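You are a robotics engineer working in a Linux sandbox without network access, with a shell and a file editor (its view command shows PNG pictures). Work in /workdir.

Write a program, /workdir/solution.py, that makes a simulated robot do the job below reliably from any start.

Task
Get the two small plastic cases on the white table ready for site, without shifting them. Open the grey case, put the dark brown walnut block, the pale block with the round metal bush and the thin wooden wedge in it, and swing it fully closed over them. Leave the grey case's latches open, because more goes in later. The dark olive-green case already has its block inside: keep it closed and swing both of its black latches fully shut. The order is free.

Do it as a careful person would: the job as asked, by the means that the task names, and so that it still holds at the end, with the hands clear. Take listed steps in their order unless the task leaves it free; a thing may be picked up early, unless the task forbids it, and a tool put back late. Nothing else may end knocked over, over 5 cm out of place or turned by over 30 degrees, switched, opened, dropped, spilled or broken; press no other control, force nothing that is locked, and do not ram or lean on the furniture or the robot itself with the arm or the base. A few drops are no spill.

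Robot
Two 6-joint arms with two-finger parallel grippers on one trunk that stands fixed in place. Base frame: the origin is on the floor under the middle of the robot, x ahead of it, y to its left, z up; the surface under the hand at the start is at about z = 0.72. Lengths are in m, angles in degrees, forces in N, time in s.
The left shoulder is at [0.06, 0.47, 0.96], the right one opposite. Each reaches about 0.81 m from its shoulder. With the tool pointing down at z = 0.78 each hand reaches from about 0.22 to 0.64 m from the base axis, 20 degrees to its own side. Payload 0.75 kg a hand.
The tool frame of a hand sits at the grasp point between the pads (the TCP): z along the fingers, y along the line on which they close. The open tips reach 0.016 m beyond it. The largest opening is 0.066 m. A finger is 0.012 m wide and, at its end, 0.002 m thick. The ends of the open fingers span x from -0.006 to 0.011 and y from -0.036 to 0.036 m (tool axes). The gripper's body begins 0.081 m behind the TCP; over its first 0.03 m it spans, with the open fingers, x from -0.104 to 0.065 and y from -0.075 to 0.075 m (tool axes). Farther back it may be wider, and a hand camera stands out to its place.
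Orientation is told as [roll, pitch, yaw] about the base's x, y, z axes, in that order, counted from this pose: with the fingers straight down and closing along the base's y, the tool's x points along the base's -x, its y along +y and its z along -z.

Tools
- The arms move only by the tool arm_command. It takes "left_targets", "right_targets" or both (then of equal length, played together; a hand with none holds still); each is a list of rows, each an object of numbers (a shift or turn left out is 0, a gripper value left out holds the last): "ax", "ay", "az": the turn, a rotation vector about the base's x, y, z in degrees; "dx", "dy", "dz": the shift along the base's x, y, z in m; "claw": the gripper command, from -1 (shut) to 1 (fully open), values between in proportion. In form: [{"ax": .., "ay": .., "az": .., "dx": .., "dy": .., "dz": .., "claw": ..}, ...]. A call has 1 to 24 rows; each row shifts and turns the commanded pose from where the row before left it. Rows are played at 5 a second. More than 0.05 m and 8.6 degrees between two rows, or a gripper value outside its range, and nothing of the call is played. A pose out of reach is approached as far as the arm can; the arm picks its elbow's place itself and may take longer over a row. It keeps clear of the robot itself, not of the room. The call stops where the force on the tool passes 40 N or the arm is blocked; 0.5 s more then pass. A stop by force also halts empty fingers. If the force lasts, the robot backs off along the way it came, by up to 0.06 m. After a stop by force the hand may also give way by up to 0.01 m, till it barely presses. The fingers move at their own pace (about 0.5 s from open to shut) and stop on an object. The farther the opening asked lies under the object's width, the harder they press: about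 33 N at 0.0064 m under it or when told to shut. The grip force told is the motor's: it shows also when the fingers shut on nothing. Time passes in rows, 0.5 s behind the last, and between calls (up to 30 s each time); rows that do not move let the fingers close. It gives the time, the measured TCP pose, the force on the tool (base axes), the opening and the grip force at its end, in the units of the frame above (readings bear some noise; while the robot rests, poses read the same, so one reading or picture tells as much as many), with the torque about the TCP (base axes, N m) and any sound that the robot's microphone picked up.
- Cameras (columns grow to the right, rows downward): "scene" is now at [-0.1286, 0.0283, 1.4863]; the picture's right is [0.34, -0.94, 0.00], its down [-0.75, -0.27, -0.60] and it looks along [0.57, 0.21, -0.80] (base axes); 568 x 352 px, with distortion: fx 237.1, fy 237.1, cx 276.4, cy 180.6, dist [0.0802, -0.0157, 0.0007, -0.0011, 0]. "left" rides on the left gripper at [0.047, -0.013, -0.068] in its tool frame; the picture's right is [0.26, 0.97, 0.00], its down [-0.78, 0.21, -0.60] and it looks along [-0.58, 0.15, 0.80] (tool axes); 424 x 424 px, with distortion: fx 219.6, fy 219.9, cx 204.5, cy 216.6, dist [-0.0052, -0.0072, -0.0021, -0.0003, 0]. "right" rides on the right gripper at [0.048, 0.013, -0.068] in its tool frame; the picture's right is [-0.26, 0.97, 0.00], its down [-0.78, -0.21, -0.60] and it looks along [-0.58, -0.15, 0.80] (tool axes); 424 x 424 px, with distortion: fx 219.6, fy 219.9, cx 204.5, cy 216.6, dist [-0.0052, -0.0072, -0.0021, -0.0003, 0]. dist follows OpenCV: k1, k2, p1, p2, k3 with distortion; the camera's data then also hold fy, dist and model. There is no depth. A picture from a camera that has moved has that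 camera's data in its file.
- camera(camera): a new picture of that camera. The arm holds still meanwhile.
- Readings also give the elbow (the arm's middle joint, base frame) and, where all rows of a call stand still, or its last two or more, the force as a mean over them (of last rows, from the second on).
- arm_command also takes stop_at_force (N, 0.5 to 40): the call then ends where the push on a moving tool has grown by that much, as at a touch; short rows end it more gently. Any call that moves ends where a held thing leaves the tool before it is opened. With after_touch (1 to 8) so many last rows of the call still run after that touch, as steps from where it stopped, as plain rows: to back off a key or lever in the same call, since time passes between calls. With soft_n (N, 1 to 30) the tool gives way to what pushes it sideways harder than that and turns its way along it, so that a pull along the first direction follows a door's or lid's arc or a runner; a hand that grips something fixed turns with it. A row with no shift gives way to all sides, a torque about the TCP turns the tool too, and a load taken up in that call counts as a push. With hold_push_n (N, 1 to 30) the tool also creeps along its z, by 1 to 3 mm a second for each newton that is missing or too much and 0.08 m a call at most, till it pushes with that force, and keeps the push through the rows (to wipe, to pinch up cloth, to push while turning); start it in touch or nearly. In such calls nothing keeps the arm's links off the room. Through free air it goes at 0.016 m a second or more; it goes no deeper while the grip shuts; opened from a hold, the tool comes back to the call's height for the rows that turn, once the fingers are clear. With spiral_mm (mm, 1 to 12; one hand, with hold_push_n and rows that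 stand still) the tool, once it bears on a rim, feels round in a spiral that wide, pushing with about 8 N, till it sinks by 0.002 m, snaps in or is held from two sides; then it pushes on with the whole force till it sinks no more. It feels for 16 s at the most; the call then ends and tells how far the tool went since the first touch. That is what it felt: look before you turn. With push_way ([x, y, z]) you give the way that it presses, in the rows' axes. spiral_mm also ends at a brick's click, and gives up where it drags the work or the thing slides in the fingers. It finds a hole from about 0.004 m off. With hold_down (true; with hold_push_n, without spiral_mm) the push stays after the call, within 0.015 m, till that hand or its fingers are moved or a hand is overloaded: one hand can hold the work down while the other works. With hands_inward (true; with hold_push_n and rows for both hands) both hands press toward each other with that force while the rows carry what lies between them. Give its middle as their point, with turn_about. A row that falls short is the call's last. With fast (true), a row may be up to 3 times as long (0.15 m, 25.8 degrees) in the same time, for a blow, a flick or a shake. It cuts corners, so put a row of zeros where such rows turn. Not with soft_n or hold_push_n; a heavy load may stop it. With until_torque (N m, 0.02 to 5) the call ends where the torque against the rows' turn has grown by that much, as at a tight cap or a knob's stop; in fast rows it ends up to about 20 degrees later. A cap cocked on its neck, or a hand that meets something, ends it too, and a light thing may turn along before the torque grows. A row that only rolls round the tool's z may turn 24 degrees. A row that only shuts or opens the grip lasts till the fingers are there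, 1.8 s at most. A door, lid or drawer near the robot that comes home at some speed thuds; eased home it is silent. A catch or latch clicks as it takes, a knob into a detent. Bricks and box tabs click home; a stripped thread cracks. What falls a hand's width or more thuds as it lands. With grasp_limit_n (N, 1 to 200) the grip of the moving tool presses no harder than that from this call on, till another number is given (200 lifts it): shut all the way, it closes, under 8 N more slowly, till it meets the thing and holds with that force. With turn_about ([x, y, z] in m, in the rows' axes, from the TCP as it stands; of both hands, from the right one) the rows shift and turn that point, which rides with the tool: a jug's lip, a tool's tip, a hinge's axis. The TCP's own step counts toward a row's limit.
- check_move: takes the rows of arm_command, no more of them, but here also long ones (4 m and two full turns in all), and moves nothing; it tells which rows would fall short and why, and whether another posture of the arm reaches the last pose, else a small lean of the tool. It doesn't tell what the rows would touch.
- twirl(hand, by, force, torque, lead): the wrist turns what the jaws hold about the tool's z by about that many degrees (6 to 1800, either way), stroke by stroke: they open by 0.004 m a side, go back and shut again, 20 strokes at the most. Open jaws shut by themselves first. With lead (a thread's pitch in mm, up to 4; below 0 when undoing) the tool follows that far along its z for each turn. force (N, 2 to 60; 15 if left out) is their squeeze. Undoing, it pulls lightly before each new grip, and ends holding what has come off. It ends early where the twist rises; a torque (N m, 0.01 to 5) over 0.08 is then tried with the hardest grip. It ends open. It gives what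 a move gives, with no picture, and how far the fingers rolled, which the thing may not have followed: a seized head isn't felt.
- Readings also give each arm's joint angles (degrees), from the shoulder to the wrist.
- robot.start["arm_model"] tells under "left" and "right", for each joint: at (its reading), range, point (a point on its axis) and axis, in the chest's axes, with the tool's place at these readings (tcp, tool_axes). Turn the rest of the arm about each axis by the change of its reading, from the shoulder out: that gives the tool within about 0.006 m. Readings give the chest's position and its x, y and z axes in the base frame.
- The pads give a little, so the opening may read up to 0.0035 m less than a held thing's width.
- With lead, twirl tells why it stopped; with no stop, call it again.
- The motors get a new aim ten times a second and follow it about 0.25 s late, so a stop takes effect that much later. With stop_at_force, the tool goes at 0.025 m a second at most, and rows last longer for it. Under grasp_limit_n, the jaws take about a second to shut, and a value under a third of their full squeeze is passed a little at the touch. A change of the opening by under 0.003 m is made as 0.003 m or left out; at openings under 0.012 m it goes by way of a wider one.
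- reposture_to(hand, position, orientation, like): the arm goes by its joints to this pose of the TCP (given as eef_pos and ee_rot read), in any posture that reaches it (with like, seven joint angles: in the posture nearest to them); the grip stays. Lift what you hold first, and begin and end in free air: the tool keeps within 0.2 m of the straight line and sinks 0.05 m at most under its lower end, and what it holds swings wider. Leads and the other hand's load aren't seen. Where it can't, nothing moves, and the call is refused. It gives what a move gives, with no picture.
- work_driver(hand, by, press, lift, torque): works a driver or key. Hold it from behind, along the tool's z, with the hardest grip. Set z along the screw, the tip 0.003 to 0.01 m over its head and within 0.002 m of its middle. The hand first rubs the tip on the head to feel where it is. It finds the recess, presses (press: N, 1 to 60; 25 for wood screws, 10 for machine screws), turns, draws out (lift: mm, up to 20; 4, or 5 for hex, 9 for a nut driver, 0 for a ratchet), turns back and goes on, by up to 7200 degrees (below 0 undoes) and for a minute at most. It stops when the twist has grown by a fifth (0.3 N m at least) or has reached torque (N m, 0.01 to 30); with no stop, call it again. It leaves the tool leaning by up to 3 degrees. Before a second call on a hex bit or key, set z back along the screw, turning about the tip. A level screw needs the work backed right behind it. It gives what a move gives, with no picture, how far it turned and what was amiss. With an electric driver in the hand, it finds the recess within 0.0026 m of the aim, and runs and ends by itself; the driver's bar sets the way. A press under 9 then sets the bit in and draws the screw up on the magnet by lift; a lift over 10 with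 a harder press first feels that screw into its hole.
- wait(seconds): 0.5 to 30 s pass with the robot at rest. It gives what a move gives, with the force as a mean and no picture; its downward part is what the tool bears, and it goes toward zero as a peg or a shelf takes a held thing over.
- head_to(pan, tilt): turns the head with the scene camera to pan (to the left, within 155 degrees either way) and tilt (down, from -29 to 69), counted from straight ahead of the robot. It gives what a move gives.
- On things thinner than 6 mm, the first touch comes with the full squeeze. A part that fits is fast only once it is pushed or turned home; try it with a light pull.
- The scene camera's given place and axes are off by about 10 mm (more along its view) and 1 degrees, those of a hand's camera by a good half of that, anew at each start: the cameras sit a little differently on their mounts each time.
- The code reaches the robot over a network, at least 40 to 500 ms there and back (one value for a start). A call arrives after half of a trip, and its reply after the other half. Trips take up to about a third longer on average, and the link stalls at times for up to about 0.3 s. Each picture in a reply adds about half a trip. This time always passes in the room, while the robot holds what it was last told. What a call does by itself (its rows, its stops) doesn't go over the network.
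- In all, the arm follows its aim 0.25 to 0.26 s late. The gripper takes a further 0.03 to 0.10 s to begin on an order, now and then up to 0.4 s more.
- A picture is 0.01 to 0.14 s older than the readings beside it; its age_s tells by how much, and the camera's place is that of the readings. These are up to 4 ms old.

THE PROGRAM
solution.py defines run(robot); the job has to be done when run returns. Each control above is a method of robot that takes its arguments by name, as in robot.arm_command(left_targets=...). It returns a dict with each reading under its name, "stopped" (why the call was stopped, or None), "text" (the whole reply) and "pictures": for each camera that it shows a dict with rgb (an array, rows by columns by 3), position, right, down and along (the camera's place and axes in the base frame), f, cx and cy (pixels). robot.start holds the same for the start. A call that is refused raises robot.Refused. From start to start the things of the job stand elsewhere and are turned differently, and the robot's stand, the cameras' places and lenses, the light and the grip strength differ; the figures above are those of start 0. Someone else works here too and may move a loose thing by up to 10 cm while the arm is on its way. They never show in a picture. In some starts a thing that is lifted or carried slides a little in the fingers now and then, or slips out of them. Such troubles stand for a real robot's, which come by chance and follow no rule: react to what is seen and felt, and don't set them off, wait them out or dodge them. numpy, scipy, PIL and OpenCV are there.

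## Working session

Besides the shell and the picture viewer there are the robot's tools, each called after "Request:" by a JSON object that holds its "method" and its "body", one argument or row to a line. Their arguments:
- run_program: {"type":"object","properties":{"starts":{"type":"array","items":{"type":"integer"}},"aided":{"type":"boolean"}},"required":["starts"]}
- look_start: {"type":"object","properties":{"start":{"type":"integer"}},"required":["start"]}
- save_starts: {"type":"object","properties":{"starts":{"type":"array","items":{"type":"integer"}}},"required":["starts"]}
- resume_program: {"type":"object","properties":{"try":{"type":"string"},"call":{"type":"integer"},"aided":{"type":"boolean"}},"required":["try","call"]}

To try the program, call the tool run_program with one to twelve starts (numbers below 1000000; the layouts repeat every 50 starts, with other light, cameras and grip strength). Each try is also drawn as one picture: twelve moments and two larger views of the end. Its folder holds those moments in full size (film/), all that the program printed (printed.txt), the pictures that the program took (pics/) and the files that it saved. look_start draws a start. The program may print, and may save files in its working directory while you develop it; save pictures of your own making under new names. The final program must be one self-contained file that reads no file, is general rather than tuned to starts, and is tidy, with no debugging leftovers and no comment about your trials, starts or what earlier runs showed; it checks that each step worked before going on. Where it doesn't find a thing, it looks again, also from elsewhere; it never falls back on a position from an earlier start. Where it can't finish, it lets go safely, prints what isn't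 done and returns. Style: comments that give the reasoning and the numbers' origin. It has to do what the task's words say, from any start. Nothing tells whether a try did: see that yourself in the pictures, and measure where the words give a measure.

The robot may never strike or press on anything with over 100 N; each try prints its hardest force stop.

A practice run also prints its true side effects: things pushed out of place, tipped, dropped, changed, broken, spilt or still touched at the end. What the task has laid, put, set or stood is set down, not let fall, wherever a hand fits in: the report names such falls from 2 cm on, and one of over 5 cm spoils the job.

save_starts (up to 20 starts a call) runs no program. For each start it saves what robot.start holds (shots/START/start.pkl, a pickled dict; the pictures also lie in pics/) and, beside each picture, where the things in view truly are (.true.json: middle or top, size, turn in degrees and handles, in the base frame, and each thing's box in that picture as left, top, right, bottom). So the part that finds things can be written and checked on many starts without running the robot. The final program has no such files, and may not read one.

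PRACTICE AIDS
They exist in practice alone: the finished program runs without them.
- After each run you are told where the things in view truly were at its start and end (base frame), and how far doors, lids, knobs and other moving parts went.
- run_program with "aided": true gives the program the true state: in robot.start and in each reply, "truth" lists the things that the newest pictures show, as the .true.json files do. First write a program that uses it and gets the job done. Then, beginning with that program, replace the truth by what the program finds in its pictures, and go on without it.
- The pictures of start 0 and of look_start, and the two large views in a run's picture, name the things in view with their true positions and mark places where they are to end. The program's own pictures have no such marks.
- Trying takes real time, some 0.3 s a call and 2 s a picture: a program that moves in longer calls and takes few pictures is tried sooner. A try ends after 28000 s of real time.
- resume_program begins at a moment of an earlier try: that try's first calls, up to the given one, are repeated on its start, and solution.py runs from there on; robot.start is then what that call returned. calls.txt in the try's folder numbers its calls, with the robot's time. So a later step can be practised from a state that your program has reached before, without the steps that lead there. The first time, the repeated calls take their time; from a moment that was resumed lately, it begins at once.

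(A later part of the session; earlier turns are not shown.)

```bash
cd /workdir && sed -n 760,1215p solution.py
```

```text
            by_point = lens @ axes.transpose(0, 2, 1)
            by_camera = np.concatenate([-by_point, cross(by_point, reach[:, None, :])], 2)
            point_t, camera_t = (weight[:, None, None] * j.transpose(0, 2, 1) for j in (by_point, by_camera))
            # The spots are taken out of the normal equations (Schur complement).
            own = total(spot, point_t @ by_point, len(tracks))
            own = np.linalg.inv(own + np.eye(3) * (1 + 1e-6 * np.trace(own, axis1=1, axis2=2))[:, None, None])
            pull = total(spot, point_t @ miss[:, :, None], len(tracks))
            link = total(spot * count + which, camera_t @ by_point, len(tracks) * count).reshape(-1, 6 * count, 3)
            normal = -np.einsum("pij,pkj->ik", link @ own, link, optimize=True)
            for k, block in enumerate(total(which, camera_t @ by_camera, count)):
                normal[6 * k:6 * k + 6, 6 * k:6 * k + 6] += block
            slope = total(which, camera_t @ miss[:, :, None], count).ravel() - (link @ own @ pull).sum(0).ravel()
            normal = effect.T @ normal @ effect + prior
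            step = -np.linalg.solve(normal, effect.T @ slope + prior @ state)
            state += step
            points -= (own @ (pull + link.transpose(0, 2, 1) @ (effect @ step)[:, None]))[:, :, 0]
    cameras()
    spread, doubts = np.linalg.inv(normal), []
    for n, arm in enumerate(arms):
        view = next(v for v in views if v.arm is arm)
        lever = cross(view.joint_axes, view.tcp - view.joint_points).T
        doubts.append(float(np.sqrt(np.trace(lever @ spread[12 * n:12 * n + 6, 12 * n:12 * n + 6] @ lever.T))))
    return float(np.mean(size < 1)), doubts


def calibrate(arms, views):
    """Calibrate the arms from views of the table; says whether the views agree well enough to trust it."""
    own = [[view for view in views if view.arm is arm] for arm in arms]
    weights = [fit_mount(arm, its) for arm, its in zip(arms, own)]
    for view in views:
        view.locate()
    share, doubts = adjust_bundle(arms, views, weights)
    good = share > 0.7 and max(doubts) < 0.003      # the 3 mm by which the open jaws clear a block
    for arm, its in zip(arms, own):
        arm.white = table_white(its)
        arm.offsets *= good
    return good


# ---------------------------------------------------------------- fitting shapes to pictures

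def visible_edges(view, solids, others):
    """Which of the solids' edge points show in a view, and which of these lie on an outline."""
    points, ways = np.vstack([s.points for s in solids]), np.vstack([s.ways for s in solids])
    facing = np.einsum("nkj,nj->nk", ways[:, 1:], view.place - points) > 0
    outline = facing[:, 0] != facing[:, 1]
    crease = facing.all(1) & ((ways[:, 1] * ways[:, 2]).sum(1) < 0.5)
    shown = (outline | crease) & view.sees(points)
    for solid in solids + others:
        shown[shown] = ~solid.hides(points[shown], view.place)
    return shown, outline


def all_points(solids):
    return np.vstack([solid.points for solid in solids])


def edge_probes(view, solids, others):
    """For the edge points that show: index, pixel, the way out across the edge, weight, and whether on an outline."""
    shown, outline = visible_edges(view, solids, others)
    index = np.flatnonzero(shown)
    points, ways = all_points(solids)[index], np.vstack([s.ways for s in solids])[index]
    pixels = view.project(points)
    along = view.project(points + 0.005 * ways[:, 0]) - pixels
    across = unit(along)[:, ::-1] * [1, -1]
    outward = view.project(points + 0.001 * (ways[:, 1] + ways[:, 2])) - pixels
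    across[(across * outward).sum(1) < 0] *= -1
    # An edge that is far off or seen end-on tells less, and a crease is fainter than an outline.
    weight = np.minimum(np.linalg.norm(along, axis=1) / 5, 1) * np.where(outline[index], 1, 0.5)
    return index, pixels, across, weight, outline[index]


def edge_profiles(view, probes, reach, colour):
    """How much like an edge the picture is at each half pixel on a line across each edge point (0 to 1)."""
    _, pixels, across, _, outline = probes
    line = pixels[:, None] + across[:, None] * np.arange(-reach - 1, reach + 1.1, 0.5)[:, None]
    along = 1.5 * across[:, None, ::-1] * [1, -1]
    # Taking the mean along the edge first weakens grain, and edges that run another way.
    values = sum(sample(view.image, line + k * along) for k in (-1, 0, 1)) / 3
    step = np.linalg.norm(values[:, 4:] - values[:, :-4], axis=-1)
    peak = np.maximum(step - gaussian_filter1d(step, 5, axis=1, mode="nearest"), 0)
    profiles = peak / (peak + 0.04)
    if colour:                          # it has to lie inside the edge, and to end at an outline
        inner, outer = (sample(view.tint(colour), line[:, 2:-2] + k * across[:, None]) for k in (-2.5, 2.5))
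        profiles *= inner * (1 - 0.6 * outer * outline[:, None])
    return profiles


def fit(views, shape, guess, spread, others=(), colour=None):
    """The state near the guess at which the edges of shape(state) lie best on the pictures' edges.

    spread tells for each number of the state how far off it may be. Returns the state and the
    mean edge strength along the shape there, which is low when the thing isn't there.
    """
    state, spread, chance = np.array(guess, float), np.array(spread, float), np.random.default_rng(0)
    for scale in (1, 0.3):
        solids = shape(state)
        nudged = [all_points(shape(state + step)) for step in np.diag(0.05 * spread)]
        probes = [edge_probes(view, solids, list(others)) for view in views]
        weights = np.concatenate([probe[3] for probe in probes])
        if weights.sum() < 5:
            return state, 0.0
        # To first order a change of the state slides each point along its line across the edge.
        slopes = np.vstack([np.transpose([((view.project(p[index]) - pixels) * across).sum(1) / 0.05 for p in nudged])
                            for view, (index, pixels, across, *_) in zip(views, probes)])
        swing = np.linalg.norm(slopes, axis=1)
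        reach = int(np.clip(2.5 * scale * np.percentile(swing, 80), 5, 50))
        profiles = np.vstack([edge_profiles(view, probe, reach, colour) for view, probe in zip(views, probes)])
        rows = np.arange(len(profiles))
        # Cross-entropy search: draw changes, keep the best, and narrow the draw and the blur together.
        change, cloud = np.zeros(len(state)), np.eye(len(state)) * scale ** 2
        for _ in range(7):
            blur = np.sqrt(np.median(((slopes @ cloud) * slopes).sum(1)))
            table = gaussian_filter1d(profiles, 0.5 + 0.4 * blur, axis=1, mode="constant")
            trials = chance.multivariate_normal(change, cloud, 400)
            cells = np.rint(2 * (trials @ slopes.T + reach)).astype(int).clip(0, 4 * reach)
            doubt = (((state - guess) / spread + trials) ** 2).sum(1)
            best = trials[np.argsort(-(table[rows, cells] @ weights) * (1 - 0.01 * doubt))[:16]]
            change, cloud = best.mean(0), 0.15 * cloud + np.atleast_2d(np.cov(best.T))
        state = state + change * spread
    cells = np.rint(2 * (slopes @ change + reach)).astype(int).clip(2, 4 * reach - 2)
    strength = np.max([profiles[rows, cells + k] for k in range(-2, 3)], axis=0)
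    return state, strength @ weights / (weights.sum() + 8) / views[0].arm.clarity      # a few points alone prove little


def top_view(views, xs, ys, z, picture=lambda view: view.image):
    """The mean of the views, laid on a grid at the height z: what lies at that height is sharp in it."""
    grid = np.stack([*np.meshgrid(xs, ys, indexing="ij"), np.full((len(xs), len(ys)), z)], -1)
    total, weights = 0, 1e-3
    for view in views:
        steep = -unit(grid - view.place)[..., 2]
        weight = (view.sees(grid) * np.maximum(steep - 0.3, 0))[..., None]
        total = total + weight * sample(picture(view), view.project(grid)).reshape(*grid.shape[:2], -1)
        weights = weights + weight
    return (total / weights).astype(np.float32), weights[..., 0]


def case_guesses(views, case, count=5):
    """Likely states of a shut case, from the outline of its lid anywhere within the arms' reach."""
    cell, z = 0.004, TABLE + case.depth
    xs, ys = np.arange(0.25, 0.95, cell), np.arange(-0.55, 0.65, cell)
    top, _ = top_view(views, xs, ys, z + 0.025)
    top = cv2.GaussianBlur(top, (0, 0), 1)
    slope = np.stack(np.gradient(top, axis=(0, 1)))
    # The straight parts of the lid's top edge, about its middle, which lies 0.1435 m before the hinge.
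    sides = [((x, y), 0) for x in (-0.133, 0.133) for y in np.arange(-0.08, 0.081, 0.004)]
    sides += [((x, y), 1) for y in (-0.102, 0.102) for x in np.arange(-0.112, 0.113, 0.004)]
    yaws, scores = np.arange(-45, 46, 3), []
    for yaw in yaws:
        axes, score = about("z", yaw)[:2, :2], 0
        for way in (0, 1):
            step = np.linalg.norm(np.tensordot(axes[:, way], slope, 1), axis=-1).astype(np.float32)
            outline = np.zeros((91, 91), np.float32)
            for point in (p for p, w in sides if w == way):
                outline[tuple(np.rint(45 + axes @ point / cell).astype(int))] = 1
            score = score + cv2.filter2D(step / (step + 0.02), -1, outline, borderType=cv2.BORDER_CONSTANT)
        scores.append(score)
    scores, guesses = np.array(scores), []
    for _ in range(count):
        k, i, j = np.unravel_index(scores.argmax(), scores.shape)
        guesses.append(np.r_[np.array([xs[i], ys[j], z]) + about("z", yaws[k]) @ [0.1435, 0, 0], yaws[k]])
        scores[:, max(i - 4, 0):i + 5, max(j - 4, 0):j + 5] = 0
    return guesses


def strongest(fits):
    return max(fits, key=lambda found: found[0], default=(0.0, None))


def fit_piece(views, piece, pose, spread, others):
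    """Fit a piece's pose; spread holds how far it may be off along x, y, z (m) and about them (degrees)."""
    def posed(state):
        return pose[0] + state[:3], turn(np.radians(state[3:])) @ pose[1]

    state, strength = fit(views, lambda state: piece.solids(posed(state)), np.zeros(6),
                          np.maximum(spread, 1e-6), others, piece.colour)
    pose = posed(state)
    if clearance(piece.solids(pose)[:1], others + [TABLE_TOP]) < -0.008 or any(s.distance(pose[0]) < 0 for s in others):
        strength = 0.0                  # it would lie within another thing, whose edges it has borrowed
    return strength, pose


def piece_guesses(views, piece, rests, rise, count):
    """Likely poses of a piece that rests in one of these ways so high over the table, from patches of its colour."""
    cell = 0.004
    xs, ys = np.arange(0.18, 0.78, cell), np.arange(-0.3, 0.7, cell)
    spots = np.stack(np.meshgrid(*[np.arange(-24, 25) * cell] * 2, indexing="ij"), -1)
    guesses = []
    for rest in rests:
        half = np.abs(rest @ piece.size) / 2
        z = TABLE + rise + half[2]
        top, _ = top_view(views, xs, ys, z, lambda view: view.tint(piece.colour))
        yaws, scores = np.arange(0, 180, 10), []
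        for yaw in yaws:
            outside = (np.abs(spots @ about("z", yaw)[:2, :2]) - half[:2]).max(-1)
            inner, border = outside < 0, (outside > 0.004) & (outside < 0.024)
            scores.append(cv2.filter2D(top, -1, (inner / inner.sum() - border / border.sum()).astype(np.float32)))
        scores = np.array(scores)
        for _ in range(count):
            k, i, j = np.unravel_index(scores.argmax(), scores.shape)
            if scores[k, i, j] > 0.2:
                place = np.array([xs[i], ys[j], z])
                guesses += [(place, about("z", yaws[k]) @ rest @ twin) for twin in piece.twins(rest)]
            scores[:, max(i - 8, 0):i + 9, max(j - 8, 0):j + 9] = 0
    return guesses


def find_piece(views, piece, others, within=None):
    """The edge strength and the pose of a piece that lies level; if need be, only so near its last pose."""
    rise = 0.003                        # midway between the table and the case's floor
    return strongest(fit_piece(views, piece, guess, [0.008, 0.008, 0.003, 0, 0, 8], others)
                     for guess in piece_guesses(views, piece, [np.eye(3), about("x", 90)], rise, 3)
                     if within is None or np.linalg.norm(guess[0] - piece.pose[0]) < within)


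def find_tumbled(views, piece, others):
    """Like find_piece, for one that may also stand on end, lean on something or lie on top of it."""
    rests, fits = [np.eye(3), about("x", 90)], []
    if piece.name == "bushed block":
        rests += [about("y", 90), about("x", 180)]
    for place, axes in piece_guesses(views, piece, rests, 0.01, 2) + piece_guesses(views, piece, rests, 0.04, 2):
        leans = [np.zeros(3)] + [angle * way for way in axes.T if abs(way[2]) < 0.5 for angle in np.radians([-25, 25])]
        for lean in leans:
            fits.append(fit_piece(views[::2], piece, (place, turn(lean) @ axes), [0.01] * 3 + [10] * 3, others))
    fits = [fit_piece(views, piece, pose, [0.004] * 3 + [4] * 3, others)
            for _, pose in sorted(fits, key=lambda found: -found[0])[:6]]
    # The freedom to lean makes any fit a little stronger, so a level one wins a near tie.
    return strongest([find_piece(views, piece, others)] + [(strength - 0.03, pose) for strength, pose in fits])


def follow_piece(views, piece, others):
    """Like find_piece, for near views of a piece that may have been moved by up to 0.1 m from its last pose.

    Its long edges fit as well when it has been pushed lengthwise, so those places are tried too.
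    """
    place, axes = piece.pose
    fits = [fit_piece(views, piece, (place + shift * axes[:, 0], axes), [0.005, 0.005, 0.002, 0, 0, 3], others)
            for shift in np.arange(-6, 7) * 0.016]
    fits.append(find_piece(views, piece, others, 0.12))
    # In a near tie it is more likely to be where it was.
    strength, pose = max(fits, key=lambda found: found[0] + 0.04 * (found[0] and apart(found[1], piece.pose) < 0.012))
    return fit_piece(views, piece, pose, [0.002, 0.002, 0.002, 0, 0, 1.5], others) if strength else (0.0, None)


def tall_things(views, cases):
    """Solids over the wide black patches on the table, such as the tool tote, up to 0.34 m high."""
    cell = 0.005
    xs, ys = np.arange(0.24, 0.8, cell), np.arange(-0.5, 0.85, cell)
    black = top_view(views, xs, ys, TABLE, lambda view: view.tint("black"))[0][..., 0] > 0.9
    grid = np.stack([*np.meshgrid(xs, ys, indexing="ij"), np.full(black.shape, TABLE + 0.04)], -1)
    for case in cases:
        black &= case.body[0].moved(*case.frame).distance(grid) > 0.06
    count, labels = cv2.connectedComponents(cv2.morphologyEx(black.astype(np.uint8), cv2.MORPH_OPEN, np.ones((11, 11))))
    solids = []
    for label in range(1, count):
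        outline = cv2.approxPolyDP(cv2.convexHull(np.argwhere(labels == label).astype(np.int32)), 1, True)[:, 0]
        solids.append(Solid([[xs[i], ys[j], z] for i, j in outline for z in (TABLE, TABLE + 0.34)], 0.01))
    return solids


# ---------------------------------------------------------------- planning

# Choices are weighed by costs that add up: 1 is a slight drawback, 4 and more a last resort.
CARRY = 0.095       # a lift that takes a piece from the table or the case's floor 0.02 m over the rim


def hand_at(pose, gap):
    return moved(hand(round(gap, 3)), *pose)


def forearm_at(arm, q):
    points = arm.forward(q)[2]
    along = unit(points[3] - points[4])
    side = unit(cross(UP, along))
    return [FOREARM.moved(points[4], np.c_[along, side, cross(along, side)])]


def strain(arm, pose):
    """How awkward a pose is: 0 if easy, inf if out of reach, more with the wrist's axes in line or the elbow stretched.

    With the elbow bent by 45 degrees or less, friction alone reads 30 to 40 N, which can stop a move.
    """
    q = arm.solve(pose)
    if q is None:
        return np.inf
    elbow, wrist = np.degrees(q[[2, 4]])
    return np.inf if elbow < 25 or wrist < 6 else max(max(70 - elbow, 0) ** 2 / 20 ** 2, (20 - wrist) / 14)


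def rest_frame(piece):
    """Axes along, across and up for the face that a piece lies on, in its own frame, and its half sizes along them."""
    rests = [about("x", angle) for angle in (0, 90, 180, 270)]
    if piece.name == "bushed block":        # the only one that fits under the lid on its end
        rests += [about("y", 90), about("y", 270)]
    rest = max(rests, key=lambda r: (piece.pose[1] @ r)[2, 2])
    return rest, np.abs(rest.T @ piece.size) / 2


class Grasp:
    """A way to hold a piece: the tool's pose in the piece's frame, the width held, and what that costs."""

    def __init__(self, hold, width, depth, cost):
        self.hold, self.width, self.cost = hold, width, cost
        self.depth = depth                                  # of the fingertips under the piece's top
        self.gap = min(width + 0.016, FULL_GAP)             # on the way in
        self.release = min(width + 0.008, FULL_GAP)
        self.tool = self.room = self.shift = None           # filled in by best_grasp


def grasps(piece):
    """All grasps that are worth a try, the best first: upright, deep and at the centre of mass."""
    rest, half = rest_frame(piece)
    thin, outline, every = piece.name == "wedge", piece.shape[0].points @ rest, []
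    offsets, depths = np.arange(-48, 49, 6) / 1000, [2 * half[2] - 0.003] if thin else [0.03, 0.02]
    for offset, tilt, depth, flip in itertools.product(offsets, range(-40, 41, 10), depths, (0, 180)):
        along = piece.middle + offset
        if -half[0] + 0.011 < along < (0.005 if thin else half[0] - 0.011):     # the wedge's thin end is too low
            axes = about("y", tilt) @ about("z", flip) @ TOOL_DOWN
            tip = np.array([along + (0 if thin else 0.016 * axes[0, 2]), 0, half[2] - depth])
            width = np.ptp(outline[np.abs(outline[:, 0] - tip[0]) < 0.006, 1])
            every.append(Grasp((rest @ (tip - axes @ FINGERTIP), rest @ axes), width, depth,
                               (offset / 0.02) ** 2 + (tilt / 30) ** 2 + (depth < depths[0])))
    if piece.name == "bushed block" and piece.pose[1][2, 2] > 0.9:
        for yaw in range(0, 360, 30):       # by the rim of its bush, if there is no room beside it
            axes = about("z", yaw) @ TOOL_DOWN
            every.append(Grasp((np.array([0, 0, 0.026]) - axes @ FINGERTIP, axes), 0.028, 0.018, 4))
    return sorted(every, key=lambda grasp: grasp.cost)


def spots(piece, case, others):
    """Places on the case's floor, 8 mm clear of its walls and the others, as (cost, pose)."""
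    rest, thin = rest_frame(piece)[0], piece.name == "wedge"
    grid = np.stack(np.meshgrid(np.arange(-0.255, -0.03, 0.006), np.arange(-0.075, 0.076, 0.006)), -1).reshape(-1, 2)
    found = []
    for yaw in (0, 180, 90, 270):
        own = all_corners(piece.shape) @ rest @ about("z", yaw).T
        low, high = grid + own.min(0)[:2], grid + own.max(0)[:2]
        room = np.minimum(low - INSIDE[:, 0], INSIDE[:, 1] - high).min(1)
        for solid in others:
            corners = case.local(solid.corners)[:, :2]
            room = np.minimum(room, np.maximum(corners.min(0) - high, low - corners.max(0)).max(1))
        axes = case.frame[1] @ about("z", yaw) @ rest.T
        found += [(np.sum(((spot - piece.home) / 0.02) ** 2) + 3 * (yaw % 180 > 0) + 2 * (yaw == 180 and thin),
                   (case.at(np.r_[spot, FLOOR - own[:, 2].min()]), axes)) for spot in grid[room > 0.008]]
    return found


def spots_on(block, wedge):
    """Places for the wedge on top of a block, for when the fingers no longer fit in beside the blocks."""
    (rest, half), (own, thickness) = rest_frame(block), rest_frame(wedge)
    rise = half[2] + thickness[2]
    if rise > 0.036:                        # it would stand out over the rim
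        return []
    return [(6, joined(block.pose, (rest @ UP * rise, rest @ about("z", yaw) @ own.T))) for yaw in (0, 180)]


def squeeze(room, enough):
    """The cost of having less room than enough."""
    return np.inf if room < 0.001 else 8 * max(1 - room / enough, 0) ** 2 + (room < enough)


def way_out(piece, obstacles):
    """The first move of a lift: off the table, and sideways if an open latch or the like overhangs the piece."""
    def swept(a, b):
        return clearance([Solid(np.r_[s.corners + a, s.corners + b], 0.01) for s in piece.solids()], obstacles)

    lift, options = 0.004 * UP, []
    least = min(swept(lift, lift) - 0.001, 0.005)
    for length, angle in [(0, 0), *itertools.product((0.008, 0.016, 0.024), range(0, 360, 30))]:
        shift = lift + about("z", angle) @ [length, 0, 0]
        if swept(lift, shift) >= least:     # room overhead counts most; then a short way, not towards the table's edge
            options.append(((length - shift[0] / 2) / 8 - min(swept(shift, shift + CARRY * UP), 0.006), shift))
    return min(options, key=lambda option: option[0])[1]


def best_spot(arm, hold, gap, free, obstacles, limit=np.inf):
    """The cheapest of the free spots that the hand, holding a piece so, can go down to: (cost, pose)."""
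    best, tried = (limit, None), 0
    for cost, spot in free:
        if cost >= best[0] or tried > 60:
            break
        tool = joined(spot, hold)
        wrist = tool[0] - 0.2 * tool[1][:, 2]
        if np.linalg.norm(wrist - arm.points[1]) > 0.595:   # the arm's length from shoulder to wrist
            continue
        tried += 1
        room = clearance(hand_at(tool, gap), obstacles)
        if cost + squeeze(room, 0.012) < best[0]:
            room = min(room, *(clearance(hand_at(raised(tool, rise), gap), obstacles) for rise in (0.05, CARRY)))
            cost += squeeze(room, 0.012) + 2 * max(strain(arm, tool), strain(arm, raised(tool, CARRY)))
            best = min(best, (cost, spot), key=lambda option: option[0])
    return best


def best_grasp(arm, piece, free, obstacles):
    """The grasp that serves best both for picking the piece up and for setting it down, or None."""
    best, bush, shift = (np.inf, None), piece.solids()[1:], way_out(piece, obstacles)
    for grasp in grasps(piece):
        if not free or grasp.cost + free[0][0] >= best[0]:
            break
        tool = joined(piece.pose, grasp.hold)
        grasp.cost += 3 * sum(apart(tool, failed) < 0.015 for failed in piece.failed)
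        room = clearance(hand_at(tool, grasp.gap), obstacles)
        if grasp.cost + squeeze(room, 0.008) >= best[0] or clearance(hand_at(tool, grasp.gap), bush) < 0.006:
            continue
        lifted = [(tool[0] + shift + rise * UP, tool[1]) for rise in (0, 0.015, 0.03, 0.05, CARRY)]
        awkward = max(strain(arm, pose) for pose in (tool, backed(tool, 0.07), lifted[-1]))
        if awkward == np.inf:
            continue
        room = min(room, clearance(forearm_at(arm, arm.solve(tool)), obstacles),
                   *(clearance(hand_at(backed(tool, length), grasp.gap), obstacles) for length in (0.02, 0.045, 0.07)),
                   *(clearance(hand_at(pose, grasp.width), obstacles) for pose in lifted))
        cost = grasp.cost + squeeze(room, 0.008) + 2 * awkward
        if cost + free[0][0] < best[0]:
            more, spot = best_spot(arm, grasp.hold, grasp.release, free, obstacles, best[0] - cost)
            if spot is not None:
                grasp.tool, grasp.room, grasp.shift = tool, room, shift
                best = cost + more, grasp
    return best[1]


# ---------------------------------------------------------------- the job

# Tool places and [roll, pitch, yaw] for looking over the table. They turn each joint both ways,
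# which the calibration needs. The last of each list is where that hand waits.
SURVEY = {
    "left": [((0.33, 0.25, 1.00), (0, 15, -15)), ((0.44, 0.25, 0.96), (0, 25, -15)),
             ((0.44, 0.36, 0.96), (0, 12, -50)), ((0.32, 0.36, 1.05), (-15, 5, -30)),
             ((0.27, 0.28, 0.93), (0, -12, 0)), ((0.30, 0.14, 0.97), (12, 5, 15)),
             ((0.38, 0.12, 0.96), (15, 5, 45)), ((0.33, 0.12, 1.04), (0, 12, -20)),
             ((0.30, 0.36, 1.02), (0, 10, 0))],
    "right": [((0.33, -0.09, 1.02), (0, 12, 15)), ((0.40, -0.12, 0.97), (0, 18, 15)),
              ((0.40, -0.24, 0.98), (0, 12, 50)), ((0.32, -0.24, 1.07), (15, 5, 30)),
              ((0.26, -0.12, 0.95), (0, -12, 0)), ((0.28, -0.02, 0.99), (-5, 5, -15)),
              ((0.34, 0.00, 0.98), (8, -5, -40)), ((0.30, -0.32, 1.02), (0, 10, 20))]}
LID_OPEN = 82       # the lid's weight is over the hinge here, and it is still clear of what stands behind
LID_SHUT = 1.2      # a picture tells the lid's angle to about a degree
CASE_SEEN = 0.42    # a case's edges have a strength of 0.5 to 0.6 where it stands
LID_SEEN = 0.3      # and an open lid's alone 0.5 to 0.7, with fewer things near to mistake for it


def survey_poses(arm):
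    return [(np.array(place), tool_axes(*angles)) for place, angles in SURVEY[arm.side]]


def lever(arm, case, point, slope, gap=FULL_GAP):
    """The tool's pose that has its lower fingertip at a point of the case's frame.

    The jaws stand one over the other and point at the hinge, sloping down by that many degrees.
    Each hand is rolled to the side on which its wrist has room.
    """
    axes = about("y", slope - 90) @ about("z", -90 if arm.side == "left" else 90) @ TOOL_DOWN
    tip = FINGERTIP - [0, np.sign(axes[2, 1]) * gap / 2, 0]
    return joined(case.frame, (point - axes @ tip, axes))
```

```bash
cd /workdir && grep -h -E "HEARD|STOPPED|TROUBLE|EXTRA" runs/038_start*/notes.txt | sed 's/^\[[^]]*\]//' | sort | uniq -c; sed -n 1,30p solution.py; grep -n -i -E "\b(trial|start [0-9]|run [0-9]|debug|TODO|earlier|practice|aided|truth)\b" solution.py; python3 -m pyflakes solution.py 2>&1 | head; grep -n "open(" solution.py
```

```text
     18  HEARD click
"""Pack three wooden pieces into the grey case and close it, and latch the olive case.

The arms read their poses several degrees wrong, while the jaws clear a block by only 3 mm a side.
So the program first takes pictures with both hand cameras from many places, and calibrates the
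arms on them. It finds the cases and the pieces by fitting the edges of their shapes to these
pictures, and fits them again from close by before it touches one.

The right hand swings the olive case's latches shut. The left hand opens the grey case, sets the
pieces down in it and closes it. The cases are light and stand loose, so lid and latches are led
along their arcs. Each step is checked by picture, grip or sound; after one that fails, the hand
draws back, looks the table over again and goes on from what it sees.

A pose is a pair (place, axes) in the base frame. Lengths are in m, except where mm are named.
"""
import contextlib
import copy
import functools
import itertools

import cv2
import numpy as np
from scipy.ndimage import gaussian_filter1d
from scipy.spatial import ConvexHull
from scipy.spatial.transform import Rotation

UP = np.array([0.0, 0.0, 1.0])
TOOL_DOWN = np.diag([-1.0, 1.0, -1.0])      # the tool's axes at roll = pitch = yaw = 0
FULL_GAP = 0.066                            # the jaws' largest opening and the table's height, as the task gives them
TABLE = 0.72
python3.13: No module named pyflakes
```

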